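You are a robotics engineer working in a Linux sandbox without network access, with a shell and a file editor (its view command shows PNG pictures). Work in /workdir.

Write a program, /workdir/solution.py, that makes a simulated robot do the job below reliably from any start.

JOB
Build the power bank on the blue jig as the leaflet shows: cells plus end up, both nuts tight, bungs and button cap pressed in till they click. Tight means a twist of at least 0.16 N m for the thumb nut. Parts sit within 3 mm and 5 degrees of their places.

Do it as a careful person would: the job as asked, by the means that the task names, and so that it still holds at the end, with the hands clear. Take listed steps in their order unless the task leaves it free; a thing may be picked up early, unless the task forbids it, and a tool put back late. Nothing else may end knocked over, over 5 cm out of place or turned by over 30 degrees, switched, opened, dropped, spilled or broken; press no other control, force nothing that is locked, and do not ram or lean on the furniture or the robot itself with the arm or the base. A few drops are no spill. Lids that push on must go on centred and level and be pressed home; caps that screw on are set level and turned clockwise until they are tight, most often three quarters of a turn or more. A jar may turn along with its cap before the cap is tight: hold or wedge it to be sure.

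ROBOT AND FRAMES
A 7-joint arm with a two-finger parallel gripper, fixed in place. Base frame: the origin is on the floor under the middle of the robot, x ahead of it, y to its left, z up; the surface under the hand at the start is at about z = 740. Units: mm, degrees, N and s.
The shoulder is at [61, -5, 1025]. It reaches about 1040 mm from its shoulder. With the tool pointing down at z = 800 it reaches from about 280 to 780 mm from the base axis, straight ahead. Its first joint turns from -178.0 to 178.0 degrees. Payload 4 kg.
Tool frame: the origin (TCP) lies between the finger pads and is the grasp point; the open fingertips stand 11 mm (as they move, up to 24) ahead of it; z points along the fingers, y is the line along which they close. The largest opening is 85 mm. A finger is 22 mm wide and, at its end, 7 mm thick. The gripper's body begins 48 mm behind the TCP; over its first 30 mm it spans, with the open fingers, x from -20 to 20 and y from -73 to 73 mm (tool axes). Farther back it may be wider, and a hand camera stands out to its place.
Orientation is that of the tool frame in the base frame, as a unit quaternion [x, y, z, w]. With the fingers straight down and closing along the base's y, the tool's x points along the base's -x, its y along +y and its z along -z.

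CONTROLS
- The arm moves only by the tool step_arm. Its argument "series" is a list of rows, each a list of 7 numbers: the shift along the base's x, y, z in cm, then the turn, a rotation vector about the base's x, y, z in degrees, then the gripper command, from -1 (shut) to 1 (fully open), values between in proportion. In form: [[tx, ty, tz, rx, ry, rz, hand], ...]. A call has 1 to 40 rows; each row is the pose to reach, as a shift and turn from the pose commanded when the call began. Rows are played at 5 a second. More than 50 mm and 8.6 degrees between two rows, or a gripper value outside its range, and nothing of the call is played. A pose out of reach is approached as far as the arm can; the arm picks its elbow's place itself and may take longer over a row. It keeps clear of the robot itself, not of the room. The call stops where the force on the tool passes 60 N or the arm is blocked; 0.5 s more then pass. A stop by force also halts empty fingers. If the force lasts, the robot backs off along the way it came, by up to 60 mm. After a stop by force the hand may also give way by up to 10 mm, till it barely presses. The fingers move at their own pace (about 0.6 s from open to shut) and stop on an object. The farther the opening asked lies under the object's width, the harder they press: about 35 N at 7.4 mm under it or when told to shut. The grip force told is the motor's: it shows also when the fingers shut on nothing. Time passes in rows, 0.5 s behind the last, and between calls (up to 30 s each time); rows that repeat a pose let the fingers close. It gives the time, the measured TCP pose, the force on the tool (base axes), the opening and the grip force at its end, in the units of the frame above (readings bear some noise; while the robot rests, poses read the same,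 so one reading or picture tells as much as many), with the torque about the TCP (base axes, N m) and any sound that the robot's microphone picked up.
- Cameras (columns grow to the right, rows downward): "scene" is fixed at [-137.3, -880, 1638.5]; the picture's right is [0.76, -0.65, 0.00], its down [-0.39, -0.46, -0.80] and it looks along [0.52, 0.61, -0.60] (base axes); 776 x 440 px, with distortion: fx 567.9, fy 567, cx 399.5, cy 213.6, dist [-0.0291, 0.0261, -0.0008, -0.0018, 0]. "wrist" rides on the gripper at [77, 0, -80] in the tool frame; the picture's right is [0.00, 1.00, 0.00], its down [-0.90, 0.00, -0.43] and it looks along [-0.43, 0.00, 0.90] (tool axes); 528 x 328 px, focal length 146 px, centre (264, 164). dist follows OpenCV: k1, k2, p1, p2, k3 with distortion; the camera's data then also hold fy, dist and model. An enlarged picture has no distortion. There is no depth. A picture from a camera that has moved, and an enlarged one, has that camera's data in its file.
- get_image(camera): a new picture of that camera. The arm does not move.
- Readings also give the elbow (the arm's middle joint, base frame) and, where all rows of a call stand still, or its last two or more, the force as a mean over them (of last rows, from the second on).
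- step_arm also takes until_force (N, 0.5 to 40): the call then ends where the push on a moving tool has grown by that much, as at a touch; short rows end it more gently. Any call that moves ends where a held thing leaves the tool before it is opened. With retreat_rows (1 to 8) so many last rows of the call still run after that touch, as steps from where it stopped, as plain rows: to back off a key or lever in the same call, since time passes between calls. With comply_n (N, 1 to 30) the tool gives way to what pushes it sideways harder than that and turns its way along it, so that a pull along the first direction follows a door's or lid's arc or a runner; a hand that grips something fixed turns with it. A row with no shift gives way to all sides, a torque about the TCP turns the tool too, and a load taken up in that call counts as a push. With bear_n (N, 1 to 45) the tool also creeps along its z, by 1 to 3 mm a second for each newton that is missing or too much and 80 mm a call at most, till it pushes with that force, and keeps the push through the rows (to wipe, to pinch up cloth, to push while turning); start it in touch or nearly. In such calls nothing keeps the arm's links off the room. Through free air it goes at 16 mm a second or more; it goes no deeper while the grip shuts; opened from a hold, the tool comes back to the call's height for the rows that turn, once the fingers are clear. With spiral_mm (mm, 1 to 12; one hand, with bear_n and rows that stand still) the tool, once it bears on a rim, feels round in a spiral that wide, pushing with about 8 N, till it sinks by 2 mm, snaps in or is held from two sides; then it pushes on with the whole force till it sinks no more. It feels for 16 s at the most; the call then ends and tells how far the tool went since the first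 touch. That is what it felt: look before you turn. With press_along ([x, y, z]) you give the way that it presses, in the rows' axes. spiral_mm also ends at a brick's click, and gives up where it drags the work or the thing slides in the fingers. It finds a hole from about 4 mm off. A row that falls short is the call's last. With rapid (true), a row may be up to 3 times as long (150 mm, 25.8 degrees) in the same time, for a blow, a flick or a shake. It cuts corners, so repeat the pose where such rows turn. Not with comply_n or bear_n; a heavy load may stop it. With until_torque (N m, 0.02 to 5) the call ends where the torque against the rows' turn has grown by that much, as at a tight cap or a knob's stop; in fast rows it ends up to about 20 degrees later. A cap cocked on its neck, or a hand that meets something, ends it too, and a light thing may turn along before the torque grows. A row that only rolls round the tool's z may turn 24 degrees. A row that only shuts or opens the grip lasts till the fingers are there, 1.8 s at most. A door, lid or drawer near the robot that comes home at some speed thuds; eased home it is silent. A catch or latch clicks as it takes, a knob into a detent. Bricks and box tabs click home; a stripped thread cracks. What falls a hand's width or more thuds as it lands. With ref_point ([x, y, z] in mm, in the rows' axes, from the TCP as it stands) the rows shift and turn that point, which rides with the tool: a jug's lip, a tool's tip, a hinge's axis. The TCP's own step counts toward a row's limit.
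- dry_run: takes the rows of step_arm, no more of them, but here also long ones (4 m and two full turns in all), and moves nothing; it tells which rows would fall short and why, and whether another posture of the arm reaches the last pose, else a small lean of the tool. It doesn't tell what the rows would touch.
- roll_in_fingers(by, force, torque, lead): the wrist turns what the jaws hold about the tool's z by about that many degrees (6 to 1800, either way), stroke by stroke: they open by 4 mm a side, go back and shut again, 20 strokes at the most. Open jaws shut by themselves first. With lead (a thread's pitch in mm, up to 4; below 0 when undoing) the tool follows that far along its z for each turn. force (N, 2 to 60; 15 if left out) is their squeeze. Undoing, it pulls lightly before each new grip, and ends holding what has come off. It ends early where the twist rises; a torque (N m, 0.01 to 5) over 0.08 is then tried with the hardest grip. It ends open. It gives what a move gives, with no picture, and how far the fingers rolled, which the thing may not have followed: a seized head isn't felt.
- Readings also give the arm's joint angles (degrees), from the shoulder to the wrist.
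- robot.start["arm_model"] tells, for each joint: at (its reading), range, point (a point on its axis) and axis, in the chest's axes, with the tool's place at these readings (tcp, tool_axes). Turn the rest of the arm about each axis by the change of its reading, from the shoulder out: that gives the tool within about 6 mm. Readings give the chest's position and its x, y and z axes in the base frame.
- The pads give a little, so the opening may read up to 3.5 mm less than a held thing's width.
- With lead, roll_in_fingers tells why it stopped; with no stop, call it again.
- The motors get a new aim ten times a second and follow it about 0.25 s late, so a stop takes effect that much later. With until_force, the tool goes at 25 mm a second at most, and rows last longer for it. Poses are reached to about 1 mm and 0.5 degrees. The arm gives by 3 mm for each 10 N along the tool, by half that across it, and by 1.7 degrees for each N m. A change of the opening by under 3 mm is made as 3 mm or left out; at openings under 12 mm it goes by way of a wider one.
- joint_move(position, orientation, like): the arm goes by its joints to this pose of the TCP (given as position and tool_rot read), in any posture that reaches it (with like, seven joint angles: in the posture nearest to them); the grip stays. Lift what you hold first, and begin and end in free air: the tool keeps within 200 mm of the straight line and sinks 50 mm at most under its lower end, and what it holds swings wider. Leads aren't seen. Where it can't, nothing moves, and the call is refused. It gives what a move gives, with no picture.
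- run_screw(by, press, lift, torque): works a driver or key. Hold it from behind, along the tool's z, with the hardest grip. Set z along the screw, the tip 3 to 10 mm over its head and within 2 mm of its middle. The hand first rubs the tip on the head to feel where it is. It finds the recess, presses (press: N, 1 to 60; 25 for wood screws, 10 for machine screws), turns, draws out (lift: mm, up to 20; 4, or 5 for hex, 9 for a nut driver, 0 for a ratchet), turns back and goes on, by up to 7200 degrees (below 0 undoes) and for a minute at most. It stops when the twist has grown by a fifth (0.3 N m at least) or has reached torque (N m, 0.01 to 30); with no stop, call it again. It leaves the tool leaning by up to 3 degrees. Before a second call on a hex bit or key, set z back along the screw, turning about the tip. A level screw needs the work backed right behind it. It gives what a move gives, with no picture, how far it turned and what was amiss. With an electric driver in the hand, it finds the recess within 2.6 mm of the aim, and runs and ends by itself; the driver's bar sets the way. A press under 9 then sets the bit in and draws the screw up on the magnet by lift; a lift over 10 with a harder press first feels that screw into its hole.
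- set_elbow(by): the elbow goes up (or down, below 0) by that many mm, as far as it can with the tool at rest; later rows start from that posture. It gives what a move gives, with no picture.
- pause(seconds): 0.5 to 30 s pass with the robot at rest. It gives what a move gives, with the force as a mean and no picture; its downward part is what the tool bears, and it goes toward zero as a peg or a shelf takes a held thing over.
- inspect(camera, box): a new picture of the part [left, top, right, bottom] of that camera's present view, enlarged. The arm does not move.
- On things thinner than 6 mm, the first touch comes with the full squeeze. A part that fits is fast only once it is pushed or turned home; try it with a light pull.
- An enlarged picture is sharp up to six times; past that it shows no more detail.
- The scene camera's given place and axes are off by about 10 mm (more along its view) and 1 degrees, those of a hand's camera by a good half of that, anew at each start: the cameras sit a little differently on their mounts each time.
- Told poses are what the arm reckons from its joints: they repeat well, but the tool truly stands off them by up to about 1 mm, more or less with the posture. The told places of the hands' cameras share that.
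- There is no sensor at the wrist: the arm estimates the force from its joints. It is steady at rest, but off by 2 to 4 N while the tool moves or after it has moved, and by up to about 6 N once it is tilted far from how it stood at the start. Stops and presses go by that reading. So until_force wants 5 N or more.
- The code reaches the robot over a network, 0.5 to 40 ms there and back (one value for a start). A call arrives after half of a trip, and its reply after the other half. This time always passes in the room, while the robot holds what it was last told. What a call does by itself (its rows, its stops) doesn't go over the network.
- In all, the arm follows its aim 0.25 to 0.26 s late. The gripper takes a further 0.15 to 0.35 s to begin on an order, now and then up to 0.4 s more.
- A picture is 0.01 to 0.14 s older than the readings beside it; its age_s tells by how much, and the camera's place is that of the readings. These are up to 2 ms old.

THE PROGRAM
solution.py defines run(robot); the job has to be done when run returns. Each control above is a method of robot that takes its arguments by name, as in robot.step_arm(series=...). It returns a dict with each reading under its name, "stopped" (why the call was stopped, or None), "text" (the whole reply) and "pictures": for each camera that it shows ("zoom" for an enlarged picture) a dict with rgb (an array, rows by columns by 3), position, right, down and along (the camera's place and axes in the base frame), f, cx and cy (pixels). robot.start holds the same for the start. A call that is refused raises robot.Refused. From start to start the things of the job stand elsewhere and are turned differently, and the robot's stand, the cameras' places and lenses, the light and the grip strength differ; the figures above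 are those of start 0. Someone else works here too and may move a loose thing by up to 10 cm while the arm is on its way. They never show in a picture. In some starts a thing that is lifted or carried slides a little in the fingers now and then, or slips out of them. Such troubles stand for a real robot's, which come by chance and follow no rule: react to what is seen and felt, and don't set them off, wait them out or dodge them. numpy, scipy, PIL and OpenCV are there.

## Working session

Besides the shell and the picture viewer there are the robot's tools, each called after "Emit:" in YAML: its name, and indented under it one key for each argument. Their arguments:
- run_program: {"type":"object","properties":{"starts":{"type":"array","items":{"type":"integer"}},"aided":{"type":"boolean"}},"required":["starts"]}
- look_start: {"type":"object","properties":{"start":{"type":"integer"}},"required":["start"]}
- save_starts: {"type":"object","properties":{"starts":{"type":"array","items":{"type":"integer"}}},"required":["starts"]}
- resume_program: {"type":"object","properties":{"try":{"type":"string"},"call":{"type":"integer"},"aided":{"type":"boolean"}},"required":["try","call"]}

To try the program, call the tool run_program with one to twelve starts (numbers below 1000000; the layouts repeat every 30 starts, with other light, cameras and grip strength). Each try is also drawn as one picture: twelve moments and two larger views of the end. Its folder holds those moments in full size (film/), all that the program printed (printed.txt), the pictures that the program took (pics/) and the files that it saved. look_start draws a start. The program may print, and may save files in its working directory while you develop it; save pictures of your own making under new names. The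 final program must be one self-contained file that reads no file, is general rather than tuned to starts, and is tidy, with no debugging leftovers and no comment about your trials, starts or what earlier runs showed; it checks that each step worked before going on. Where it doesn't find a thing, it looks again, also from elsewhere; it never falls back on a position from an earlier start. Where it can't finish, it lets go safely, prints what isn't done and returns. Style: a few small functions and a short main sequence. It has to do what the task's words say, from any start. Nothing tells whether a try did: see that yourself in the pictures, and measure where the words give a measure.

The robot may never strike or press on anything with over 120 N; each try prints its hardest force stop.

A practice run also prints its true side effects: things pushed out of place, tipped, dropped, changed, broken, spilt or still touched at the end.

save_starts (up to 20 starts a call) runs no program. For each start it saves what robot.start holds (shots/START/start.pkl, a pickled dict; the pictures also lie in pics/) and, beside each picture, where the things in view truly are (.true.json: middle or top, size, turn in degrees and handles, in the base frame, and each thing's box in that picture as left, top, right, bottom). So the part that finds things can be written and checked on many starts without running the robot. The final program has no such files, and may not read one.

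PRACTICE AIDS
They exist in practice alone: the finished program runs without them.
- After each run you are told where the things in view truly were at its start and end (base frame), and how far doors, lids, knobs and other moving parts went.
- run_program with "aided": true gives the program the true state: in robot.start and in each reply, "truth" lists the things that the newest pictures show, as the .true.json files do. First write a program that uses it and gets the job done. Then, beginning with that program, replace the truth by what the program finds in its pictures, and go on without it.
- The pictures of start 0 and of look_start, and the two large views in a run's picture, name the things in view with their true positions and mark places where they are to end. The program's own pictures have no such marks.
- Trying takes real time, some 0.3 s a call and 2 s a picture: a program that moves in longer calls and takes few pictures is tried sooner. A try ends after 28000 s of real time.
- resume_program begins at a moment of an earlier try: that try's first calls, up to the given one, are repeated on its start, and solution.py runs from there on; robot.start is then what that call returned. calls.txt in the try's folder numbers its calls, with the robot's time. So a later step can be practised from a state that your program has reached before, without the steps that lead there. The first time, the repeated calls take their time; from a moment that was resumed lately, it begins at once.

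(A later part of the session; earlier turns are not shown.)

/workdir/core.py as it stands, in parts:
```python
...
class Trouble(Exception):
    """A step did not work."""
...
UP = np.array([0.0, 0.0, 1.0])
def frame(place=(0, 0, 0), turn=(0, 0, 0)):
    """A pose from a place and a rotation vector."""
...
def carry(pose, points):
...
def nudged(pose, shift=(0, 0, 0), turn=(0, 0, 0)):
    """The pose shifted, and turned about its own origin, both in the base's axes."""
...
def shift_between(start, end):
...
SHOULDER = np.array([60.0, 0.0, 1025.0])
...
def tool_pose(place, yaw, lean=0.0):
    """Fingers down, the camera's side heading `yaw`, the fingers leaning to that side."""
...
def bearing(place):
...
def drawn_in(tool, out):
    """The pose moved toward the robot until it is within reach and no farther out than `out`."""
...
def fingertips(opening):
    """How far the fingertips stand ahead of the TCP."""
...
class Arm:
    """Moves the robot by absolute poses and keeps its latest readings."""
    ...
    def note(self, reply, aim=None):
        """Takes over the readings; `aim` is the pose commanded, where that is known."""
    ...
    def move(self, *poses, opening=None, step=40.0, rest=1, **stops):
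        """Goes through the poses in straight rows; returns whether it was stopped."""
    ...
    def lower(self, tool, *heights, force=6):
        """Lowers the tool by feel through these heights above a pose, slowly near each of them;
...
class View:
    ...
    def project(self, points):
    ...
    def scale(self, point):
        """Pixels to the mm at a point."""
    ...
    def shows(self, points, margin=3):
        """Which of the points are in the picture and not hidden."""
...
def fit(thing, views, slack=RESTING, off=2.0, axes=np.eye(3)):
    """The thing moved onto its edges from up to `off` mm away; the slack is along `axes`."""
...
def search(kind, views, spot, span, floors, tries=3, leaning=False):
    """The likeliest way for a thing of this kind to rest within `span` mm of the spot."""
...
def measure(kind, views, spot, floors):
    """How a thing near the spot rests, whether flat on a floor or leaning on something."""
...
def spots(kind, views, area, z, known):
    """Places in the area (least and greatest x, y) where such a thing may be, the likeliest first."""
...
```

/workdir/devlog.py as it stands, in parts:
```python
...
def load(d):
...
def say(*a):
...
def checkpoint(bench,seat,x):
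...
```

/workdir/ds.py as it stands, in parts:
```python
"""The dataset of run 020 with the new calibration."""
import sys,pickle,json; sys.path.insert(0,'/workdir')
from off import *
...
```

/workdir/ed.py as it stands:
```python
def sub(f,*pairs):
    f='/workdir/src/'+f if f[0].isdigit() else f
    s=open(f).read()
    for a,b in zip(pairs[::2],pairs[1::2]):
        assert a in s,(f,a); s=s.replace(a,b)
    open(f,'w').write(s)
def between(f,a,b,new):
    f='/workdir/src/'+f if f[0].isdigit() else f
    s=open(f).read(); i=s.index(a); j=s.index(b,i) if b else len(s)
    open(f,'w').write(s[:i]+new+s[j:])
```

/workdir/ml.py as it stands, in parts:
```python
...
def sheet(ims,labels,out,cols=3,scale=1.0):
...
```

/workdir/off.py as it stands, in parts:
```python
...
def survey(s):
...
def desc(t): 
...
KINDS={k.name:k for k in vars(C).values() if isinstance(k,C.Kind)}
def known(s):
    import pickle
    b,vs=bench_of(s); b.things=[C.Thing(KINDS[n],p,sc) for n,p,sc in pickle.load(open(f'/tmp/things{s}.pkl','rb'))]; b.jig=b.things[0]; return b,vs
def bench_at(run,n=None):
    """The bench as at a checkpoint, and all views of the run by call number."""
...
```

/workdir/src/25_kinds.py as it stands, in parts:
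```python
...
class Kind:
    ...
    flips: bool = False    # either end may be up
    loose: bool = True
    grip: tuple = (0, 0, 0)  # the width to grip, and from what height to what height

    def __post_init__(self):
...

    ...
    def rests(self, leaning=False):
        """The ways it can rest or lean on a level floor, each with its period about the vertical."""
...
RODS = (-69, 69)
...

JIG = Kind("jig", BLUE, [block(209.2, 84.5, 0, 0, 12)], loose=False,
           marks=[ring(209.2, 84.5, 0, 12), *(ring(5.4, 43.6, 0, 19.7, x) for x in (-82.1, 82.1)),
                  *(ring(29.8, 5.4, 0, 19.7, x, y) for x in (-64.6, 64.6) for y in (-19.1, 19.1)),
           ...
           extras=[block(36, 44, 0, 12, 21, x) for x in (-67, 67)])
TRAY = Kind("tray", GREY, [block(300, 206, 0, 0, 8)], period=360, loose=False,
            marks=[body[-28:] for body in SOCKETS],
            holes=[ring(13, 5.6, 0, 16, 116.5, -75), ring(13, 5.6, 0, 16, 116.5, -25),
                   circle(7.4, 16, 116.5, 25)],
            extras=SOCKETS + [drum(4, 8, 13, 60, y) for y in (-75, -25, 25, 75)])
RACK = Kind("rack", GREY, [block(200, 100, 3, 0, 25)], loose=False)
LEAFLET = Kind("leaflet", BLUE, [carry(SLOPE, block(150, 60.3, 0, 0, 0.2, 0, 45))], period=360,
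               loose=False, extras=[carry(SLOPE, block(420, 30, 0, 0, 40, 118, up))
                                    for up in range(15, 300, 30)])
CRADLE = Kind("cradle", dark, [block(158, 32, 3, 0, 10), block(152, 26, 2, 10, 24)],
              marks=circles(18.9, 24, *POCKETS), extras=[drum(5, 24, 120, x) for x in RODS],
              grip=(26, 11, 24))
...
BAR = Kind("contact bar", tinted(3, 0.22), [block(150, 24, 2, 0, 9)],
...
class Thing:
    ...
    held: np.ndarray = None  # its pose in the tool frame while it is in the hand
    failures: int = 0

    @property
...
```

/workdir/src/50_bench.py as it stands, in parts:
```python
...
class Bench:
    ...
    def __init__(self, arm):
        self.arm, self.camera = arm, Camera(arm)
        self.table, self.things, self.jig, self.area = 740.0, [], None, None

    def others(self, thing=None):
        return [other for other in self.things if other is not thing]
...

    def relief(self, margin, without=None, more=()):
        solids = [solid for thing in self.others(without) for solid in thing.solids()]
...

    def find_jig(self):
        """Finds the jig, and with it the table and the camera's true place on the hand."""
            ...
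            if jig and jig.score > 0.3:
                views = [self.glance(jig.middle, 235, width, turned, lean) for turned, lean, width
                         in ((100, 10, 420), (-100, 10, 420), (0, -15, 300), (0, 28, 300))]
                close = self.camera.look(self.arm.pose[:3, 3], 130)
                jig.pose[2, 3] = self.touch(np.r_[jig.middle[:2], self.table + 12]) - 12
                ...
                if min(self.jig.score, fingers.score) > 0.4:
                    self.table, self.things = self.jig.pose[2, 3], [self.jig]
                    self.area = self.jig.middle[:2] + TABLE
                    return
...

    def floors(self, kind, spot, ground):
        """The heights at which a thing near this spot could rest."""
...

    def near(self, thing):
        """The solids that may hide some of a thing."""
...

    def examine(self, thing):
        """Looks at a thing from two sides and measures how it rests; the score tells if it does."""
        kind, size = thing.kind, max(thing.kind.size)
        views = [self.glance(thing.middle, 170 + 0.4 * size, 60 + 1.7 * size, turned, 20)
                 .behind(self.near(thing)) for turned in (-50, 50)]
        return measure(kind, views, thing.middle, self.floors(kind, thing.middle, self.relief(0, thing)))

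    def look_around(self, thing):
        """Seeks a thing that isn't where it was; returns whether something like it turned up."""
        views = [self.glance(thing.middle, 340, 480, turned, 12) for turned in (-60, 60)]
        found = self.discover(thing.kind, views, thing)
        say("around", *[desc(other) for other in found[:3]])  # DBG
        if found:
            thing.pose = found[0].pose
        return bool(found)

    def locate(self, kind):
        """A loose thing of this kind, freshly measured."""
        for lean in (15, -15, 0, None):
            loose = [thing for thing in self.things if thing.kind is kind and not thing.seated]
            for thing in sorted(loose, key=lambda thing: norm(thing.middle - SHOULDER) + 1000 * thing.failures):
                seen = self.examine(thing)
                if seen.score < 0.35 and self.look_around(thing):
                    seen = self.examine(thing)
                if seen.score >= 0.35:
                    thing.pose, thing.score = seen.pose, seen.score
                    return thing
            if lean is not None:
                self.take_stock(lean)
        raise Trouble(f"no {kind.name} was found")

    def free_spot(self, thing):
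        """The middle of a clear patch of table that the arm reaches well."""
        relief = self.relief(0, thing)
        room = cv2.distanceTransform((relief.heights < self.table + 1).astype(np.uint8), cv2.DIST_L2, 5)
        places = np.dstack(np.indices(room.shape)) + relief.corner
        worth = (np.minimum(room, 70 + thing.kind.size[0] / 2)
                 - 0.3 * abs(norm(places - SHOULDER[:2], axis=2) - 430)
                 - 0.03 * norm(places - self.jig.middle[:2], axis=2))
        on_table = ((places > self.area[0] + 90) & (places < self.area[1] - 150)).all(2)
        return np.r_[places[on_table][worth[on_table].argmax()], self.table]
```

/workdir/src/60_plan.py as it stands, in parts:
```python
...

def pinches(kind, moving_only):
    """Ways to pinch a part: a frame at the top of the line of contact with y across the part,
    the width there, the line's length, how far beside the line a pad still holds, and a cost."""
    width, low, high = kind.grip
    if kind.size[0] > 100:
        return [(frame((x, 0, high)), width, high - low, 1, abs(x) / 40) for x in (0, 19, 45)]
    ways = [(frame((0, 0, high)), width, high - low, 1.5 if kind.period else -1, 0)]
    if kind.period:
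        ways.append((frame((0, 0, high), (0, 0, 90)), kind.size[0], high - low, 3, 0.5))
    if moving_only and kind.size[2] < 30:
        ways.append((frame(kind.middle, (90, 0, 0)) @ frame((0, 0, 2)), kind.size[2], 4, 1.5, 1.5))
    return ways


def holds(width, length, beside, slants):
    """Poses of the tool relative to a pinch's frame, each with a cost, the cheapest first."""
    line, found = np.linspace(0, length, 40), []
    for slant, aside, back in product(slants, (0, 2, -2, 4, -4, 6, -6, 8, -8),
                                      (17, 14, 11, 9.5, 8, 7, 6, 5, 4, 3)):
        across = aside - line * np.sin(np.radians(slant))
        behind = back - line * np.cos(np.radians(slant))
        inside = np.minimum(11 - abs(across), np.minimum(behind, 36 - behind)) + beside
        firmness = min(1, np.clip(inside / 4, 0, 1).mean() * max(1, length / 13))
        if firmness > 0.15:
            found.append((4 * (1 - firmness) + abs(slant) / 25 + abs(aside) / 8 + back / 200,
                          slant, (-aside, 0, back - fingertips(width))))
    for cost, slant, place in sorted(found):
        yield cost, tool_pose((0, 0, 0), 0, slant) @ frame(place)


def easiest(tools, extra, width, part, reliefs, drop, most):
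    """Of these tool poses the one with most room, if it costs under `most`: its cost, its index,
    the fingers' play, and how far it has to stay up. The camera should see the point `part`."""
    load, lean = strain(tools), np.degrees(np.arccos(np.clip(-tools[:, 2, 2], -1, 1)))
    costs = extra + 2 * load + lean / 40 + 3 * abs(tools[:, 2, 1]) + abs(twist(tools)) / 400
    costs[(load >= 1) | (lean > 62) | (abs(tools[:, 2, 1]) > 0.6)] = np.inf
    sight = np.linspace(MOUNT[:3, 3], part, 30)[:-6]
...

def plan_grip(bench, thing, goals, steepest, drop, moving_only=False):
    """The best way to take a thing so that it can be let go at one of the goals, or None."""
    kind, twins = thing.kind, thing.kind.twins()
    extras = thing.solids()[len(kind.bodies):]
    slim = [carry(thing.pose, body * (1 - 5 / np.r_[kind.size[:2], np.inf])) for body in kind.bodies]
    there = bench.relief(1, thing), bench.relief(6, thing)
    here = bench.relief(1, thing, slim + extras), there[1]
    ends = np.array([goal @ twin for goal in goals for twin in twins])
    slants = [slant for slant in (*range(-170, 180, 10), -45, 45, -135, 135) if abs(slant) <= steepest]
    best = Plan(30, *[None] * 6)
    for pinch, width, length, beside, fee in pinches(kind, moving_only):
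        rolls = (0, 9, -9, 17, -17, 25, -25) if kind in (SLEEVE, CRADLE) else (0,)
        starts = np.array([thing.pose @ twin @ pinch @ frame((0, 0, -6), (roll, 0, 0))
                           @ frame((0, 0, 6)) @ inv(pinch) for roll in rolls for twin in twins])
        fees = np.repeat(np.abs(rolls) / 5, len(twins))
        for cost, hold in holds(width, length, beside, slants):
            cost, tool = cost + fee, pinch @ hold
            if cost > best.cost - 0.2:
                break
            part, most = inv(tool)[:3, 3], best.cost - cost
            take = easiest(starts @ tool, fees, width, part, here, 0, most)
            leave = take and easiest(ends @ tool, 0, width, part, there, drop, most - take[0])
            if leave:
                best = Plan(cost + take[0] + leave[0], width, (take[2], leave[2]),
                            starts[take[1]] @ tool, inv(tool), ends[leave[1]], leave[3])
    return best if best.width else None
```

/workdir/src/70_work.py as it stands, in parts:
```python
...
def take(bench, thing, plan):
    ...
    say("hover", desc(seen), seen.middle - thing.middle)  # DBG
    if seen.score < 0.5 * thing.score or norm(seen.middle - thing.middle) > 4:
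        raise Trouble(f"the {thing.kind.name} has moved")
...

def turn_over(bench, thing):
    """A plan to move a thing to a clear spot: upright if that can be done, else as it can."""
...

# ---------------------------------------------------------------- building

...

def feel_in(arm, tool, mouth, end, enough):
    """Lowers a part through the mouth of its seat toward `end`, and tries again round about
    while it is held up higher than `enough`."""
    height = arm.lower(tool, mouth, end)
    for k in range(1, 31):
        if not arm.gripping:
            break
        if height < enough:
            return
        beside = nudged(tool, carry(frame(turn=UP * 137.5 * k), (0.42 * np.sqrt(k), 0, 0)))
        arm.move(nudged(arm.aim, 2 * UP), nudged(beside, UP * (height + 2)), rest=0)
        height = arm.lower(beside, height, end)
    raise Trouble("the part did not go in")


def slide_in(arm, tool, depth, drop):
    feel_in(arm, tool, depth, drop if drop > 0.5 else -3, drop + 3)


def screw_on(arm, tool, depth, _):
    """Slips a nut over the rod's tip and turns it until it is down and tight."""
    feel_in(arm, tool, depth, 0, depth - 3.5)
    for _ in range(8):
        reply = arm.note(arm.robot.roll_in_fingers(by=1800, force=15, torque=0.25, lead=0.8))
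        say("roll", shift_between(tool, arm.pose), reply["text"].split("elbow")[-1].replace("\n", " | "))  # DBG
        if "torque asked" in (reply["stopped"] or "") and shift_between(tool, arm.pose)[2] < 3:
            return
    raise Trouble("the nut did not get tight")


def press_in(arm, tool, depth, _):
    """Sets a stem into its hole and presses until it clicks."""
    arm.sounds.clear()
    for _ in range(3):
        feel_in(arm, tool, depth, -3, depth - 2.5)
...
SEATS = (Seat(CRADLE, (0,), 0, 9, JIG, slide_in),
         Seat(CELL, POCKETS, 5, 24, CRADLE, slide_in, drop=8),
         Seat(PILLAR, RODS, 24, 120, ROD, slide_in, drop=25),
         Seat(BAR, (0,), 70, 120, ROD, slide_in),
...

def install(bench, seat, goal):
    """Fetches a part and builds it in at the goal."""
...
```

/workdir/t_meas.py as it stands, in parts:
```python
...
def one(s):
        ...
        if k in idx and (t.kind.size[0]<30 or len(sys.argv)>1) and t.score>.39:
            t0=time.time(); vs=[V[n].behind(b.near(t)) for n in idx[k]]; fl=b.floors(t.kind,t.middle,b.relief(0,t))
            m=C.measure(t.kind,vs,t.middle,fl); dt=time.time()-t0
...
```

```bash
cd /workdir && python - <<'E'
import sys; sys.path.insert(0,'/workdir')
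from ed import *
sub('25_kinds.py',"    loose: bool = True\n","    loose: bool = True\n    floors: tuple = ()   # the heights at which other things rest on it\n",
 "0, 0, 12)], loose=False,\n","0, 0, 12)], loose=False, floors=(12,),\n",
 "period=360, loose=False,\n            marks=[body","period=360, loose=False, floors=(8, 16),\n            marks=[body",
 "0, 25)], loose=False)","0, 25)], loose=False, floors=(8, 25))",
 "    failures: int = 0\n","")
sub('50_bench.py',"self.table, self.things, self.jig, self.area = 740.0, [], None, None\n",
 "self.table, self.things, self.jig, self.area = 740.0, [], None, None\n        self.misses = []  # the tool's poses in grips that came to nothing\n",
 '''    def relief(self, margin''','''    def loose(self, near):
        """The parts that aren't built in yet, by their distance from a point."""
        return sorted((thing for thing in self.things if thing.kind.loose and not thing.seated),
                      key=lambda thing: norm((thing.middle - near)[:2]))

    def relief(self, margin''',
 '''    def find_jig(self):''','''    def around(self, point, distance, width):
        """Pictures of a point from the left, from the front and from the right."""
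        return [self.glance(point, distance + more, width, 0, lean, aside * distance)
                for more, lean, aside in ((0, 10, 0.9), (30, 35, 0), (0, 10, -0.9))]

    def find_jig(self):''',
 '''                views = [self.glance(jig.middle, 235, width, turned, lean) for turned, lean, width
                         in ((100, 10, 420), (-100, 10, 420), (0, -15, 300), (0, 28, 300))]
''','''                views = [self.glance(jig.middle, 245, 420, turned, 10) for turned in (100, -100)]
                views += self.around(jig.middle, 270, 340)
''',
 "self.table, self.things = self.jig.pose[2, 3], [self.jig]\n","self.table, self.things, self.jig.seated = self.jig.pose[2, 3], [self.jig], True\n")
between('50_bench.py','    def floors(','    def near(','''    def floors(self, kind, spot):
        """The heights at which a thing near this spot could rest."""
        levels, doubt = {0}, kind.size[1] / 2 + 10
        for thing in self.things if kind.loose else ():
            beyond = max(abs(carry(inv(thing.pose), spot)[:2]) - np.divide(thing.kind.size[:2], 2))
            if beyond < doubt:
                levels |= set(thing.kind.floors)
            if beyond < -2 * doubt and thing.kind.floors:
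                levels -= {0}
        return self.table + np.array(sorted(levels))

    def discover(self, kind, views):
        """Things of this kind that the pictures seem to show and that are new, the best first."""
        limit, found = 50 if kind.colour in (None, pale) else 2 * kind.count + 2, []
        for spot in islice(spots(kind, views, self.area, self.table + kind.middle[2] + 3, self.things), limit):
            near = [view for view in views if view.shows(spot[None], -0.2 * kind.size[0])[0]]
            if near:
                found.append(search(kind, near, spot, 8 + 0.18 * max(kind.size), self.floors(kind, spot), 2))
        ground, distinct = self.relief(0), []
        for thing in sorted(found, key=lambda thing: -thing.score):
            if ground.depth(thing.middle[None])[0] < -0.1 * kind.size[2] and all(
                    norm((thing.middle - other.middle)[:2]) > 0.9 * kind.size[1] for other in distinct):
                distinct.append(thing)
        return distinct

    def take_stock(self, lean=0):
        """Surveys the table anew for everything that isn't built in; returns the doubtful finds."""
        views, doubtful = self.survey(lean), []
        self.camera.white = np.median([view.rgb[::8, ::8] for view in views], axis=(0, 1, 2))
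        self.things = [thing for thing in self.things if thing.seated]
        for kind in (LEAFLET, TRAY, RACK, SLEEVE, BAR, BOARD, CRADLE, LID, CELL, PILLAR, BUNG, CAP,
                     NUT, SPACER):
            wanted = kind.count - len(self.built(kind))
            found = self.discover(kind, views) if wanted else []
            likely = [thing for thing in found[:wanted] if thing.score > 0.2]
            self.things += likely
            doubtful += found[len(likely):wanted + 4]
        say("stock", *[desc(thing) for thing in self.things])  # DBG
        return doubtful

''')
between('50_bench.py','    def examine(',None,'''    def examine(self, thing):
        """Looks closely at a thing and measures how it rests; the score tells if it is there."""
        kind, size = thing.kind, max(thing.kind.size)
        views = [view.behind(self.near(thing))
                 for view in self.around(thing.middle, 190 + 0.3 * size, 60 + 1.7 * size)]
        return measure(kind, views, thing.middle, self.floors(kind, thing.middle))

    def leads(self, kind, near):
        """Guesses at a part, each with the score that proves it: where such a part was last
        seen, round about there, and wherever a new survey suggests one."""
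        for thing in self.loose(near):
            if thing.kind is kind:
                yield thing, 0.4
                self.things.remove(thing)
                for other in self.discover(kind, self.around(thing.middle, 330, 520))[:3]:
                    say("around", desc(other))  # DBG
                    yield other, 0.4
        for lean, least in ((15, 0.36), (-15, 0.32), (0, 0.28)):
            doubtful = self.take_stock(lean)
            yield from ((thing, least) for thing in self.loose(near) + doubtful if thing.kind is kind)

    def locate(self, kind, near):
        """A loose part of this kind, freshly measured; those near a point are tried first."""
        for guess, least in self.leads(kind, near):
            seen = self.examine(guess)
            self.things = self.others(guess) if seen.score > least else self.things
            if seen.score > least:
                self.things.append(seen)
                return seen
        raise Trouble(f"no {kind.name} was found")

    def free_spots(self, thing):
        """Clear places on the table that the arm reaches well, the best first."""
        relief, half = self.relief(0, thing), thing.kind.size[0] / 2
        room = [cv2.distanceTransform((relief.heights < self.table + over).astype(np.uint8), cv2.DIST_L2, 5)
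                for over in (1, 30)]
        places = np.dstack(np.indices(relief.heights.shape)) + relief.corner
        worth = (3 * np.minimum(room[0], 45 + half) + np.minimum(room[1], 120 + half)
                 - 0.5 * abs(norm(places - SHOULDER[:2], axis=2) - 450))
        worth[((places < self.area[0] + 70 + half) | (places > self.area[1] - 150)).any(2)] = -np.inf
        for _ in range(3):
            spot = places.reshape(-1, 2)[worth.argmax()]
            worth[norm(places - spot, axis=2) < 120] = -np.inf
            yield np.r_[spot, self.table]


''')
sub('50_bench.py','''            self.things = self.others(guess) if seen.score > least else self.things
            if seen.score > least:
                self.things.append(seen)
''','''            if seen.score > least:
                self.things = self.others(guess) + [seen]
''')
between('60_plan.py','def pinches','def easiest','''def pinches(kind, moving_only):
    """Ways to pinch a part: a frame at the top of the line of contact with y across the part,
    the width there, the line's length, how far beside the line a pad still holds, and a cost."""
    width, low, high = kind.grip
    if kind is CRADLE and moving_only:
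        return [(frame((RODS[0], 0, 115), UP * yaw), 5, 30, -1, 0) for yaw in range(0, 180, 30)]
    if kind.size[0] > 100:
        return [(frame((x, 0, high)), width, high - low, 1, abs(x) / 40) for x in (0, 19, 45)]
    ways = [(frame(UP * high), width, high - low, 1.5 if kind.period else -1, 0)]
    if kind.period:
        ways.append((frame(UP * high, UP * 90), kind.size[0], high - low, 3, 0.5))
    if moving_only:
        flip = frame(UP * (low + high), (180, 0, 0))
        ways += [(flip @ pinch, *rest) for pinch, *rest in ways if not kind.flips]
        ways += [(frame(kind.middle + 9 * UP), width, 18, -1, 0.5)] * (high - low > 30)
        ways += [(frame(kind.middle, (90, 0, 0)) @ frame(2 * UP), kind.size[2], 4, 1.5, 1.5)]
    return ways


def holds(width, length, beside, slants):
    """Poses of the tool relative to a pinch's frame, each with a cost, the cheapest first."""
    line, found = np.linspace(0, length, 40), []
    for slant, aside, back in product(slants, (0, 2, -2, 4, -4, 6, -6, 8, -8),
                                      (26, 21, 17, 14, 11, 9.5, 8, 7, 6, 5, 4, 3)):
        across = aside - line * np.sin(np.radians(slant))
        behind = back - line * np.cos(np.radians(slant))
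        inside = np.minimum(11 - abs(across), np.minimum(behind, 36 - behind)) + beside
        firmness = min(1, np.clip(inside / 4, 0, 1).mean() * max(1, length / 18))
        if firmness > 0.12:
            found.append((4 * (1 - firmness) + abs(slant) / 25 + abs(aside) / 8 + back / 200,
                          slant, (-aside, 0, back - fingertips(width))))
    for cost, slant, place in sorted(found):
        yield cost, tool_pose((0, 0, 0), 0, slant) @ frame(place)


''')
between('60_plan.py','def plan_grip',None,'''def plan_grip(bench, thing, goals, steepest, drop, moving_only=False):
    """The best way to take a thing so that it can be let go at one of the goals, or None."""
    kind, twins = thing.kind, thing.kind.twins()
    own = [carry(thing.pose, body * (1 - 5 / np.r_[kind.size[:2], np.inf])) for body in kind.bodies]
    own += thing.solids()[len(kind.bodies):] * (not moving_only)
    there = bench.relief(1, thing), bench.relief(6, thing)
    here = bench.relief(1, thing, own), there[1]
    ends = np.array([goal @ twin for goal in goals for twin in twins])
    slants = [slant for slant in (*range(-90, 91, 10), -45, 45) if abs(slant) <= steepest]
    rolls = (0, 9, -9, 17, -17, 25, -25) if kind is SLEEVE and moving_only else (0,)
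    best = Plan(30, *[None] * 6)
    for pinch, width, length, beside, fee in pinches(kind, moving_only):
        starts = np.array([thing.pose @ twin @ pinch @ frame(-6 * UP, (roll, 0, 0))
                           @ frame(6 * UP) @ inv(pinch) for roll in rolls for twin in twins])
        for cost, hold in holds(width, length, beside, slants):
            cost, tool = cost + fee, pinch @ hold
            if cost > best.cost - 0.2:
                break
            grasps, fees = starts @ tool, np.repeat(np.abs(rolls) / 5, len(twins))
            for miss in bench.misses:
                fees = fees + 2 * (abs(grasps - miss) < (0.3, 0.3, 0.3, 20)).all((1, 2))
            part, most = inv(tool)[:3, 3], best.cost - cost
            take = easiest(grasps, fees, width, part, here, 0, most)
            leave = take and easiest(ends @ tool, 0, width, part, there, drop, most - take[0])
            if leave:
                best = Plan(cost + take[0] + leave[0], width, (take[2], leave[2]),
                            grasps[take[1]], inv(tool), ends[leave[1]], leave[3])
    return best if best.width else None


def plan_move(bench, thing):
    """A plan to move a thing to a clear spot: upright if that can be done, else on its side."""
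    for (rest, _), spot in product(thing.kind.rests(), bench.free_spots(thing)):
        goals = [frame(spot, UP * (bearing(spot) + yaw)) @ rest for yaw in range(0, 360, 30)]
        goals = [goal for goal in goals if abs(goal[:2, 2] @ (spot - SHOULDER)[:2]) < 100]
        plan = plan_grip(bench, thing, goals, 90, 0.5, moving_only=True)
        if plan:
            return plan
    return None


''')
sub('70_work.py',"if seen.score < 0.5 * thing.score or","if seen.score < 0.25 or")
between('70_work.py','def turn_over','# ---------------------------------------------------------------- building','''def make_way(bench, thing):
    """What to move so that a thing can be gripped, and how: the thing itself, or a tall one by it."""
    plan = plan_move(bench, thing)
    if plan:
        return thing, plan
    for other in bench.loose(thing.middle)[1:4]:
        if other.kind in (CRADLE, CELL, PILLAR, SLEEVE):
            other = bench.locate(other.kind, other.middle)
            plan = plan_move(bench, other)
            if plan:
                return other, plan
    raise Trouble(f"there is no way to grip the {thing.kind.name}")


def recover(bench, thing, plan):
    """Frees the hand after a failed step; what it still holds is put down again."""
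    arm = bench.arm
    if thing.held is not None and arm.gripping:
        if thing.kind in (BAR, BOARD, LID):
            plan.goal = plan.grasp @ plan.held
        else:
            spot, was = next(bench.free_spots(thing)), plan.goal[:3, 3]
            plan.goal = nudged(plan.goal, spot - was, UP * (bearing(spot) - bearing(was)))
            plan.goal[2, 3] += bench.table - carry(plan.goal, thing.kind.corners)[:, 2].min()
        try:
            return set_down(bench, thing, plan)
        except Trouble:
            if arm.gripping:
                raise
    if thing.held is not None:
        thing.pose, thing.held = frame((*(arm.pose @ thing.held)[:2, 3], bench.table)), None
    arm.move(drawn_in(nudged(arm.aim, 30 * UP), np.inf), step=8)


''')
between('70_work.py','def feel_in','def slide_in','''def feel_in(arm, tool, mouth, end, enough):
    """Lowers a part through the mouth of its seat toward `end`, and tries again round about
    while it is held up higher than `enough`."""
    height = arm.lower(tool, mouth, end)
    for k in range(30):
        if enough <= height < mouth - 4:
            height = arm.lower(nudged(tool, shift_between(tool, arm.aim) * (1, 1, 0)), end, force=14)
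        if not arm.gripping:
            break
        if height < enough:
            return
        beside = nudged(tool, carry(frame(turn=UP * 137.5 * k), (0.42 * np.sqrt(k + 1), 0, 0)))
        arm.move(nudged(arm.aim, 2 * UP), nudged(beside, UP * (height + 2)), rest=0)
        height = arm.lower(beside, height, end)
    raise Trouble("the part did not go in")


''')
between('70_work.py','def screw_on','def press_in','''def screw_on(arm, tool, depth, _):
    """Slips a nut over the rod's tip and turns it until it is down and stays tight."""
    feel_in(arm, tool, depth, 0, depth - 3.5)
    rolled = []
    for _ in range(8):
        reply = arm.note(arm.robot.roll_in_fingers(by=1800, force=15, torque=0.25, lead=0.8))
        say("roll", shift_between(tool, arm.pose), reply["text"].split("1.0]]")[-1].replace("\\n", " | "))  # DBG
        arm.asked, rolled = arm.opening, rolled + [reply["fingers rolled"]]
        if "torque asked" in (reply["stopped"] or "") and rolled[-1] < 30 and sum(rolled) > 1000:
            return
    raise Trouble("the nut did not get tight")


''')
sub('70_work.py',"CRADLE, slide_in, drop=8)","CRADLE, slide_in, steepest=30, drop=8)","24, 120, ROD, slide_in, drop=25)","24, 120, ROD, slide_in, steepest=30, drop=25)")
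between('70_work.py','def install','def run','''def confirm(bench, thing):
    """Looks whether a part that was let go sits where it should."""
    view = bench.watch(thing)
    seen = fit(thing, [view], (1, 1, 1, 0.1, 0.1, 1), 2)
    say("confirm", desc(seen), seen.middle - thing.middle)  # DBG


def install(bench, seat, goal):
    """Fetches a part and builds it in at the goal."""
    near = SHOULDER
    for _ in range(12):
        part = thing = bench.locate(seat.kind, near)
        plan = plan_grip(bench, part, [goal], seat.steepest, seat.drop)
        try:
            if plan:
                take(bench, part, plan)
                seat.fasten(bench.arm, aim(bench, part, plan, seat), seat.mouth - seat.level, plan.drop)
                let_go(bench.arm, part, plan)
                part.pose = goal
                confirm(bench, part)
                part.seated = True
                return part
            thing, plan = make_way(bench, part)
            take(bench, thing, plan)
            set_down(bench, thing, plan)
        except Trouble as trouble:
            print(f"{seat.kind.name}: {trouble}; trying again")
            say("TROUBLE", trouble)  # DBG
            bench.misses += [plan.grasp] if plan else []
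            recover(bench, thing, plan)
        near = part.middle
    raise Trouble(f"a {seat.kind.name} could not be built in")


def build(bench):
    for seat in SEATS:
        for x in seat.places[len(bench.built(seat.kind)):]:
            say("=====", seat.kind.name, x)  # DBG
            base = bench.built(CRADLE)[0].pose if bench.built(CRADLE) else bench.jig.pose @ frame((0, 0, 12))
            thing = install(bench, seat, base @ frame((x, 0, seat.level)))
            if seat.kind is CRADLE:
                thing.pose = fit(thing, bench.around(thing.middle, 230, 260), (2, 2, 0.1, 0.01, 0.01, 1)).pose
                say("cradle", desc(thing), inv(bench.jig.pose) @ thing.pose[:, 3])  # DBG
            checkpoint(bench, seat, x)  # DBG


''')
sub('off.py',"b.jig=b.things[0]\n    b.table","b.jig=b.things[0]; b.jig.seated=True\n    b.table")
sub('resume.py',"b.jig=b.things[0]\n","b.jig=b.things[0]; b.jig.seated=True\n")
sub('t_meas.py',"b.floors(t.kind,t.middle,b.relief(0,t))","b.floors(t.kind,t.middle)")
E
python build.py; cat > t_plan.py <<'E'
from ds import *
import time
C.say=lambda *a:None
def benches(s):
    if s in S: return bench_at(f'020_start{s}')[0]
    if s in (1,2,4,5): return bench_at(f'019_start{s}')[0]
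    b=C.Bench(C.Arm(types.SimpleNamespace(start=pickle.load(open(f'shots/{s}/start.pkl','rb')))))
    b.things=[C.Thing(KINDS[n],p,sc) for n,p,sc in pickle.load(open(f'/tmp/things{s}.pkl','rb'))]; b.jig=b.things[0]; b.area=b.jig.middle[:2]+C.TABLE; return b
def pd(p): return f"c{p.cost:.1f} w{p.width:.0f} {p.play} d{p.drop:.1f} z{p.grasp[:3,2].round(1)}>{(p.goal@C.inv(p.held))[:3,2].round(1)} h{p.held[:3,3].round(0)}"
def one(s):
    cv2.setNumThreads(1); b=benches(s); base=b.jig.pose@C.frame((0,0,12)); o=f'{s}:'; T=time.time(); C_=[]
    for t in b.things:
        if t.kind in (C.CELL,C.CAP) and t.pose[2,2]<-.9: t.pose=t.pose@C.frame(t.kind.middle,(180,0,0))@C.frame(-t.kind.middle)
    for seat in C.SEATS:
        for x in seat.places:
            L=[t for t in b.loose(C.SHOULDER) if t.kind is seat.kind]
            if not L: o+=' NONE '+seat.kind.name; continue
            t=L[0]; g=base@C.frame((x,0,seat.level))
            for k in range(3):
                t0=time.time(); p=C.plan_grip(b,t,[g],seat.steepest,seat.drop)
                if p: break
                m=C.plan_move(b,t); o+=f'\n   move {desc(t)} {m and pd(m)} {m and m.goal[:3,3].round()} {time.time()-t0:.0f}s'
                if not m: break
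                t.pose=m.goal
            if p and (p.cost>6 or len(sys.argv)>1): o+=f'\n   {desc(t)} {pd(p)}'
            t.pose=g; t.seated=True
    return o+f' ({time.time()-T:.0f}s)'
if __name__=='__main__':
    from multiprocessing import Pool
    for o in Pool(2).imap(one,[int(a) for a in sys.argv[1:]] or [s for s in range(19) if s!=15]): print(o,flush=True)
E
timeout 570 python t_plan.py
```

```text
1340 lines
0:
   move spacer(469.9,-244.3,745.9) yaw6.7 tilt90 s0.40 None None 48s
   sleeve(755.2,313.0,785.3) yaw89.7 tilt0 s0.65 c6.9 w32 (11, 11) d0.0 z[ 0.   0.6 -0.8]>[ 0.   0.6 -0.8] h[-56.  -0.  76.]
   move mb nut(750.4,-232.3,746.1) yaw1.1 tilt0 s0.63 c3.1 w22 (11, 11) d0.0 z[ 0.2 -0.  -1. ]>[-0.1 -0.1 -1. ] h[-2. -0. 27.] [ 338. -354.  740.] 2s
   move mb nut(661.5,-432.6,754.8) yaw-3.5 tilt0 s0.63 c4.1 w22 (11, 11) d0.0 z[ 0.1 -0.1 -1. ]>[ 0.2  0.1 -1. ] h[-4. -0. 27.] [ 338. -354.  740.] 3s
   move bung(380.9,-454.5,745.9) yaw152.7 tilt90 s0.71 c6.1 w19 (11, 11) d0.0 z[-0.4 -0.8 -0.5]>[-0.3  0.4 -0.9] h[ 0. -0. 33.] [ 338. -354.  740.] 3s
   move bung(704.3,-276.0,752.9) yaw118.0 tilt90 s0.52 c6.1 w19 (11, 11) d0.0 z[ 0. -0. -1.]>[ 0.  0. -1.] h[-7.  0. 21.] [ 332. -359.  746.] 12s
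   move bung(338.3,-353.6,746.0) yaw-51.8 tilt90 s0.52 c6.2 w19 (11, 11) d0.0 z[-0.7 -0.5 -0.5]>[-0.3  0.4 -0.9] h[ 0. -0. 33.] [ 338. -354.  740.] 3s (76s)
1:
   move on cap(619.8,-487.2,748.1) yaw1.3 tilt0 s0.49 c2.5 w14 (11, 11) d0.0 z[ 0.1 -0.1 -1. ]>[ 0.2 -0.1 -1. ] h[-5. -0. 27.] [335. 356. 740.] 1s
   move bung(697.6,-339.4,746.0) yaw127.1 tilt90 s0.41 c6.0 w19 (11, 11) d0.0 z[ 0.3  0.2 -0.9]>[ 0.3 -0.2 -0.9] h[-11.   0.  19.] [329. 361. 746.] 12s
   move bung(335.3,356.0,746.0) yaw-127.7 tilt90 s0.41 c6.8 w19 (11, 11) d0.0 z[-0.6  0.5 -0.6]>[-0.1 -0.6 -0.8] h[ 2. -0. 33.] [335. 356. 740.] 4s
   move bung(692.1,-381.9,745.6) yaw101.1 tilt90 s0.46 c5.6 w19 (11, 11) d0.0 z[ 0.3  0.1 -0.9]>[-0.3  0.2 -0.9] h[-13.   0.  19.] [342. 351. 746.] 12s
   move bung(335.3,356.0,746.0) yaw52.3 tilt90 s0.46 c6.2 w19 (11, 11) d0.0 z[ 0.7 -0.5 -0.5]>[-0.3 -0.4 -0.9] h[ 0. -0. 33.] [335. 356. 740.] 4s (38s)
2:
   move cradle(565.6,561.1,752.3) yaw156.3 tilt0 s0.65 c2.1 w5 (11, 11) d0.0 z[ 0.1  0.3 -0.9]>[ 0.3  0.1 -0.9] h[-39.  69. 112.] [ 350. -344.  740.] 2s
   pillar(773.8,509.2,763.5) yaw15.9 tilt0 s0.72 c10.1 w12 (11, 11) d0.0 z[ 0.4  0.3 -0.9]>[-0.  -0.5 -0.9] h[-15.  -0.  55.]
   spacer(701.0,-300.3,753.5) yaw-1.0 tilt90 s0.28 c8.4 w12 (11, 11) d0.0 z[-0.  -0.9 -0.5]>[ 0.   0.5 -0.9] h[-3. -0. 28.]
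   move mb nut(595.6,-47.3,758.8) yaw90.0 tilt90 s0.37 c9.2 w22 (11, 11) d0.1 z[ 0.8 -0.  -0.6]>[-0.6  0.1 -0.8] h[ 6. -0. 30.] [ 419. -271.  740.] 12s
   move bung(562.1,-389.7,745.5) yaw-135.4 tilt90 s0.53 c5.9 w19 (11, 11) d0.0 z[ 0.6 -0.6 -0.5]>[-0.4 -0.3 -0.9] h[ 0. -0. 33.] [426. 261. 740.] 3s
   move bung(646.6,-382.5,746.5) yaw-0.1 tilt90 s0.59 c4.6 w19 (11, 11) d0.0 z[-0.  -0.2 -1. ]>[-0.1  0.1 -1. ] h[-7.  0. 20.] [431. 255. 746.] 12s
   move bung(426.4,261.2,745.5) yaw35.5 tilt90 s0.59 c6.2 w19 (11, 11) d0.0 z[ 0.5 -0.7 -0.5]>[-0.4 -0.3 -0.9] h[ 0. -0. 33.] [426. 261. 740.] 4s (39s)
3:
   move mb nut(792.5,-279.8,747.5) yaw-1.6 tilt0 s0.57 c4.4 w22 (11, 11) d0.0 z[ 0.3 -0.1 -0.9]>[-0.1  0.3 -0.9] h[-4. -0. 28.] [407. 287. 740.] 3s
   move bung(633.7,7.2,747.1) yaw27.7 tilt90 s0.70 c8.3 w19 (11, 11) d0.0 z[-0.3  0.6 -0.8]>[-0.1  0.8 -0.6] h[-6. -0. 32.] [407. 287. 740.] 4s
   move bung(669.4,-287.4,755.9) yaw-126.3 tilt90 s0.58 c5.5 w19 (11, 11) d0.0 z[ 0.7 -0.5 -0.5]>[-0.4 -0.3 -0.9] h[ 0. -0. 32.] [407. 287. 740.] 3s (15s)
4:
   move bung(475.1,-106.2,749.2) yaw165.6 tilt90 s0.36 c5.6 w12 (11, 11) d0.0 z[ 0.6  0.6 -0.5]>[-0.4  0.3 -0.9] h[ 2. -0. 32.] [ 381. -315.  740.] 3s
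   move bung(681.5,-376.6,755.1) yaw-42.4 tilt90 s0.65 None None 32s (39s)
5:
   move bung(431.6,-64.6,746.4) yaw-128.1 tilt90 s0.68 c4.5 w19 (11, 11) d0.0 z[-0.1  0.1 -1. ]>[ 0.1 -0.1 -1. ] h[ 7.  0. 20.] [343. 350. 746.] 12s
   move bung(349.0,345.0,745.6) yaw50.0 tilt90 s0.68 c7.4 w19 (11, 11) d0.0 z[-0.6  0.5 -0.6]>[-0.6 -0.2 -0.8] h[ 2. -0. 34.] [349. 345. 740.] 4s
   move bung(455.8,-501.2,746.3) yaw-116.3 tilt90 s0.68 c5.6 w19 (11, 11) d0.0 z[ 0.8 -0.4 -0.5]>[-0.3 -0.4 -0.9] h[ 0. -0. 32.] [349. 345. 740.] 3s (24s)
6:
   pillar(804.0,462.9,762.1) yaw-4.5 tilt0 s0.70 c10.0 w12 (11, 11) d0.0 z[ 0.5  0.2 -0.9]>[-0.  -0.5 -0.9] h[-15.  -0.  55.]
   move bung(417.9,-228.0,745.9) yaw-0.5 tilt90 s0.53 c6.3 w19 (11, 11) d0.0 z[ 0.   0.9 -0.5]>[-0.4  0.3 -0.9] h[ 0. -0. 32.] [ 383. -314.  740.] 4s
   move bung(745.0,-254.1,748.7) yaw88.0 tilt180 s0.70 c2.9 w19 (11, 11) d0.2 z[ 0.2 -0.  -1. ]>[ 0.1  0.1 -1. ] h[-1.  0. 11.] [ 383. -314.  756.] 37s
   move bung(382.8,-313.6,747.5) yaw-44.2 tilt180 s0.70 c0.7 w12 (11, 11) d0.0 z[-0. -0. -1.]>[-0. -0. -1.] h[ 0.  0. 10.] [ 383. -314.  756.] 37s
   move bung(382.8,-313.6,747.5) yaw-44.2 tilt180 s0.70 c0.7 w12 (11, 11) d0.0 z[-0. -0. -1.]>[-0. -0. -1.] h[ 0.  0. 10.] [ 383. -314.  756.] 37s (118s)
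7:
   spacer(363.7,-83.6,745.7) yaw105.4 tilt90 s0.51 c9.6 w12 (11, 11) d4.2 z[-0.7 -0.2 -0.7]>[ 0.   0.7 -0.7] h[ 2. -0. 26.]
   move sleeve(723.6,412.7,782.3) yaw73.8 tilt0 s0.64 c9.0 w32 (11, 11) d0.0 z[ 0.2  0.3 -0.9]>[ 0.3 -0.1 -0.9] h[-39.  -0. 104.] [358. 337. 739.] 8s
   move mb nut(845.6,-264.8,745.9) yaw-3.2 tilt0 s0.56 c5.1 w22 (11, 11) d0.4 z[ 0.5 -0.2 -0.9]>[-0.2 -0.5 -0.9] h[-10.  -0.  25.] [ 333. -358.  739.] 4s
   move bung(616.1,-205.0,752.8) yaw33.9 tilt90 s0.50 None None 35s
   move bung(605.2,-281.9,753.2) yaw45.9 tilt90 s0.55 c4.4 w19 (11, 11) d0.0 z[-0. -0. -1.]>[ 0. -0. -1.] h[-16.  -0.  21.] [ 327. -363.  745.] 11s
   move bung(333.0,-357.8,744.9) yaw-52.7 tilt90 s0.55 c6.2 w19 (11, 11) d0.0 z[-0.7 -0.5 -0.5]>[-0.3  0.4 -0.9] h[ 0. -0. 33.] [ 333. -358.  739.] 4s (67s)
8:
   cradle(665.0,458.5,751.7) yaw106.6 tilt0 s0.56 c8.4 w26 (11, 11) d0.0 z[-0.2  0.7 -0.7]>[ 0.   0.7 -0.7] h[-13.  -0.  63.] NONE cell
   sleeve(801.8,568.7,784.1) yaw38.7 tilt0 s0.61 c7.3 w32 (11, 11) d0.0 z[ 0.5  0.4 -0.7]>[ 0.   0.7 -0.7] h[-62.  -0.  74.]
   move on cap(835.0,-70.9,747.8) yaw4.5 tilt0 s0.43 c3.5 w14 (11, 11) d0.0 z[ 0.4  0.3 -0.9]>[ 0.5 -0.1 -0.9] h[-8. -0. 28.] [326. 363. 740.] 2s
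   move bung(415.0,5.2,745.6) yaw1.3 tilt90 s0.59 c6.2 w19 (11, 11) d0.0 z[-0.   0.9 -0.5]>[-0.3 -0.4 -0.9] h[ 0. -0. 33.] [326. 363. 740.] 3s
   move bung(513.4,-232.4,753.9) yaw114.6 tilt90 s0.56 None None 35s (47s)
9:
   move mb nut(784.3,-254.7,746.9) yaw-0.0 tilt0 s0.53 c4.3 w22 (11, 11) d0.0 z[ 0.3 -0.1 -0.9]>[-0.1  0.3 -0.9] h[-8. -0. 26.] [408. 286. 740.] 3s
   move on cap(734.3,-324.9,747.8) yaw-3.9 tilt0 s0.55 c2.8 w14 (11, 11) d0.0 z[ 0.2 -0.1 -1. ]>[-0.1  0.2 -1. ] h[-5. -0. 27.] [408. 286. 740.] 1s
   move bung(363.8,-272.6,745.7) yaw162.8 tilt90 s0.69 c6.1 w19 (11, 11) d0.0 z[-0.3 -0.8 -0.5]>[-0.4 -0.3 -0.9] h[ 0. -0. 33.] [408. 286. 740.] 4s
   move bung(417.6,-210.6,746.7) yaw-26.3 tilt90 s0.60 c5.5 w19 (11, 11) d0.3 z[ 0.4  0.8 -0.5]>[-0.4 -0.3 -0.9] h[-0. -0. 31.] [408. 286. 740.] 4s (17s)
10:
   move mb nut(832.0,-121.9,746.9) yaw0.3 tilt0 s0.61 c4.3 w22 (11, 11) d0.0 z[ 0.3 -0.1 -0.9]>[-0.2  0.2 -0.9] h[-4. -0. 28.] [291. 386. 740.] 3s
   move on cap(724.9,-282.6,748.0) yaw-1.3 tilt0 s0.50 c1.5 w14 (11, 11) d0.0 z[ 0.2 -0.  -1. ]>[-0.1  0.1 -1. ] h[-5. -0. 27.] [291. 386. 740.] 1s
   move bung(480.4,-196.7,749.5) yaw-75.8 tilt90 s0.55 c10.0 w12 (6, 11) d0.0 z[ 0.4 -0.5 -0.8]>[ 0.4 -0.7 -0.6] h[10. -0. 32.] [291. 386. 740.] 3s
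   move bung(538.3,32.6,746.0) yaw-96.0 tilt90 s0.61 None None 26s (38s)
11:
   move sleeve(696.1,534.2,784.1) yaw97.7 tilt1 s0.56 c12.4 w32 (11, 11) d0.0 z[ 0.2  0.4 -0.9]>[ 0.3 -0.1 -0.9] h[-39.  -0. 106.] [350. 344. 739.] 7s
   move mb nut(775.6,-50.5,746.7) yaw-1.6 tilt0 s0.60 c2.9 w22 (11, 11) d0.0 z[ 0.2 -0.  -1. ]>[ 0.1 -0.1 -1. ] h[-2. -0. 27.] [389. 307. 739.] 1s
   move bung(712.8,-209.5,746.1) yaw35.8 tilt90 s0.61 c6.8 w19 (11, 11) d0.0 z[ 0. -0. -1.]>[-0. -0. -1.] h[-20.  -0.  21.] [384. 313. 745.] 7s
   move bung(389.1,306.9,745.4) yaw-137.0 tilt90 s0.61 c4.6 w19 (11, 11) d0.0 z[-0. -0. -1.]>[-0. -0. -1.] h[-16.  -0.  21.] [384. 313. 745.] 8s
   move bung(389.1,306.9,745.4) yaw-137.0 tilt90 s0.61 c4.6 w19 (11, 11) d0.0 z[-0. -0. -1.]>[-0. -0. -1.] h[-16.  -0.  21.] [384. 313. 745.] 8s
   move bung(783.0,-204.7,746.2) yaw117.8 tilt90 s0.64 c5.6 w19 (11, 11) d0.0 z[ 0.3  0.2 -0.9]>[-0.2  0.3 -0.9] h[-11.   0.  19.] [395. 301. 745.] 8s
   move bung(389.1,306.9,745.4) yaw43.0 tilt90 s0.64 c6.2 w19 (11, 11) d0.0 z[ 0.6 -0.6 -0.5]>[-0.4 -0.3 -0.9] h[ 0. -0. 33.] [389. 307. 739.] 2s (46s)
12:
   move bung(422.0,-80.9,747.7) yaw69.5 tilt90 s0.64 c6.1 w19 (11, 11) d0.0 z[-0.5  0.2 -0.9]>[ 0.8 -0.2 -0.5] h[-10.  -0.  28.] [377. 320. 740.] 2s
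   move bung(775.8,-230.7,745.9) yaw115.4 tilt90 s0.61 c5.9 w19 (11, 11) d0.0 z[ 0.3  0.1 -0.9]>[ 0.2 -0.2 -0.9] h[-13.   0.  19.] [371. 325. 746.] 7s
   move bung(376.6,319.7,746.0) yaw-134.7 tilt90 s0.61 c6.8 w19 (11, 11) d0.0 z[-0.5  0.5 -0.6]>[-0.2 -0.6 -0.8] h[ 2. -0. 33.] [377. 320. 740.] 2s (16s)
13:
   move mb nut(406.2,-4.4,749.4) yaw119.2 tilt90 s0.38 None None 29s
   move mb nut(785.4,-118.5,746.6) yaw1.0 tilt0 s0.60 c3.4 w22 (11, 11) d0.0 z[ 0.2 -0.  -1. ]>[ 0.1  0.1 -1. ] h[-2. -0. 27.] [ 457. -211.  740.] 1s
   move bung(405.7,-7.5,746.8) yaw17.7 tilt90 s0.71 c5.5 w19 (11, 11) d0.3 z[-0.3  0.8 -0.5]>[-0.4  0.2 -0.9] h[-0. -0. 31.] [ 457. -211.  740.] 2s
   move bung(674.1,-273.3,754.6) yaw-118.0 tilt90 s0.61 c6.4 w19 (11, 11) d0.0 z[ 0.8 -0.4 -0.5]>[-0.4  0.2 -0.9] h[ 0. -0. 34.] [ 457. -211.  740.] 2s (38s)
14:
   move sleeve(754.8,410.0,785.6) yaw111.8 tilt0 s0.50 c10.7 w32 (11, 11) d0.0 z[ 0.4  0.2 -0.9]>[ 0. -0. -1.] h[  0.  -0. 112.] [360. 335. 740.] 4s
   move mb nut(721.1,-389.5,745.9) yaw0.0 tilt0 s0.60 c4.2 w22 (11, 11) d0.0 z[ 0.3 -0.2 -0.9]>[ 0.3  0.1 -0.9] h[-8. -0. 26.] [ 284. -390.  740.] 2s
   move bung(364.2,-278.2,745.7) yaw164.5 tilt90 s0.60 c6.1 w19 (11, 11) d0.0 z[-0.2 -0.8 -0.5]>[-0.2  0.4 -0.9] h[ 0. -0. 33.] [ 284. -390.  740.] 2s
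   move bung(686.1,-265.1,754.5) yaw-84.7 tilt90 s0.45 c6.0 w19 (11, 11) d0.0 z[ 0.9  0.1 -0.5]>[-0.2  0.4 -0.9] h[ 0. -0. 33.] [ 284. -390.  740.] 2s (14s)
16:
   sleeve(718.7,400.4,784.7) yaw96.0 tilt0 s0.58 c7.5 w32 (11, 11) d0.0 z[-0.1  0.6 -0.8]>[ 0.   0.6 -0.8] h[-54.  -0.  76.]
   move mb nut(824.8,-294.6,747.4) yaw-4.8 tilt0 s0.58 c5.1 w22 (11, 11) d0.4 z[ 0.5 -0.2 -0.9]>[ 0.5  0.1 -0.9] h[-10.  -0.  25.] [ 332. -359.  740.] 3s
   move bung(457.4,9.0,747.0) yaw-170.6 tilt90 s0.67 c5.5 w19 (11, 11) d0.3 z[ 0.1 -0.9 -0.5]>[-0.3  0.4 -0.9] h[-0. -0. 31.] [ 332. -359.  740.] 2s
   move bung(423.5,-173.8,747.2) yaw37.9 tilt90 s0.55 c6.5 w19 (11, 11) d0.3 z[-0.4  0.5 -0.8]>[ 0.8  0.1 -0.6] h[-6. -0. 31.] [ 332. -359.  740.] 2s (12s)
17:
   move mb nut(778.4,-339.8,746.0) yaw1.5 tilt0 s0.63 c4.9 w22 (11, 11) d0.0 z[ 0.3 -0.2 -0.9]>[-0.2  0.3 -0.9] h[-4. -0. 28.] [300. 381. 740.] 2s
   move on cap(801.3,-274.1,747.7) yaw0.6 tilt0 s0.47 c3.5 w14 (11, 11) d0.0 z[ 0.5  0.  -0.9]>[ 0.5 -0.  -0.9] h[-8. -0. 28.] [300. 381. 740.] 1s
   move bung(451.8,-318.2,745.8) yaw63.2 tilt90 s0.76 c4.4 w19 (11, 11) d0.0 z[-0. -0. -1.]>[-0. -0. -1.] h[-16.  -0.  21.] [293. 385. 746.] 8s
   move bung(299.9,380.7,746.0) yaw-122.2 tilt90 s0.76 c6.2 w19 (11, 11) d0.0 z[-0.7  0.5 -0.5]>[-0.3 -0.4 -0.9] h[ 0. -0. 33.] [300. 381. 740.] 2s
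   move bung(644.5,-104.4,745.7) yaw100.1 tilt90 s0.74 c4.5 w19 (11, 11) d0.0 z[-0.2 -0.  -1. ]>[-0.1  0.1 -1. ] h[-16.  -0.  24.] [293. 385. 746.] 8s
   move bung(299.9,380.7,746.0) yaw-122.2 tilt90 s0.74 c6.2 w19 (11, 11) d0.0 z[-0.7  0.5 -0.5]>[-0.3 -0.4 -0.9] h[ 0. -0. 33.] [300. 381. 740.] 2s (26s)
18:
   move pillar(888.3,155.8,745.3) yaw1.0 tilt90 s0.26 None None 27s
   move mb nut(631.7,-460.4,753.9) yaw0.7 tilt0 s0.60 c4.6 w22 (11, 11) d0.0 z[ 0.1 -0.1 -1. ]>[-0.1  0.2 -1. ] h[-2. -0. 30.] [434. 250. 740.] 2s
   move bung(839.6,-174.3,747.7) yaw92.1 tilt0 s0.31 c3.5 w19 (11, 11) d0.0 z[ 0.5  0.  -0.9]>[-0.   0.5 -0.9] h[-8. -0. 29.] [434. 250. 740.] 1s
   move bung(876.7,-101.1,747.7) yaw93.7 tilt180 s0.34 c4.7 w19 (11, 11) d0.0 z[ 0.5  0.  -0.9]>[-0.   0.5 -0.9] h[-3.  0. 12.] [434. 250. 756.] 19s
   move bung(434.3,249.8,747.5) yaw3.7 tilt180 s0.34 c0.8 w12 (11, 11) d0.0 z[ 0. -0. -1.]>[ 0. -0. -1.] h[ 0.  0. 10.] [434. 250. 756.] 28s
   move bung(434.3,249.8,747.5) yaw33.7 tilt180 s0.34 c0.7 w12 (11, 11) d0.0 z[ 0. -0. -1.]>[ 0. -0. -1.] h[ 0.  0. 10.] [434. 250. 756.] 24s (105s)
```

```bash
cd /workdir && rm -f /tmp/m.png && cat > t1.py <<'E'
from t_plan import *
ims=[];lab=[]
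for s,p in ((0,(469.9,-244.3,746)),(4,(681.5,-376.6,755)),(7,(616.1,-205,752)),(8,(513.4,-232.4,753)),(10,(538.3,32.6,746)),(6,(745,-254,748)),(18,(839.6,-174.3,747)),(18,(876.7,-101,747)),(18,(888,155,745)),(13,(406,-4,749)),(2,(701,-300,753)),(2,(595.6,-47.3,758))):
    if s in S: b,V,idx=get(s); vs=list(V.values())
    else: vs=survey(s)[1]
    p=np.array(p,float); vs=[v for v in vs if v.shows(p[None],20)[0]]
    v=max(vs,key=lambda v:v.scale(p)*(1 if abs(v.project(p)-(264,164)).max()<140 else .3))
    w=int(min(328,100*v.scale(p))); ims.append(cv2.getRectSubPix(v.raw,(int(w*1.6),w),tuple(map(float,v.project(p))))); lab.append(s)
sheet(ims,lab,'/tmp/m.png',4,0.7)
E
python t1.py
```

```text
(no output)
```

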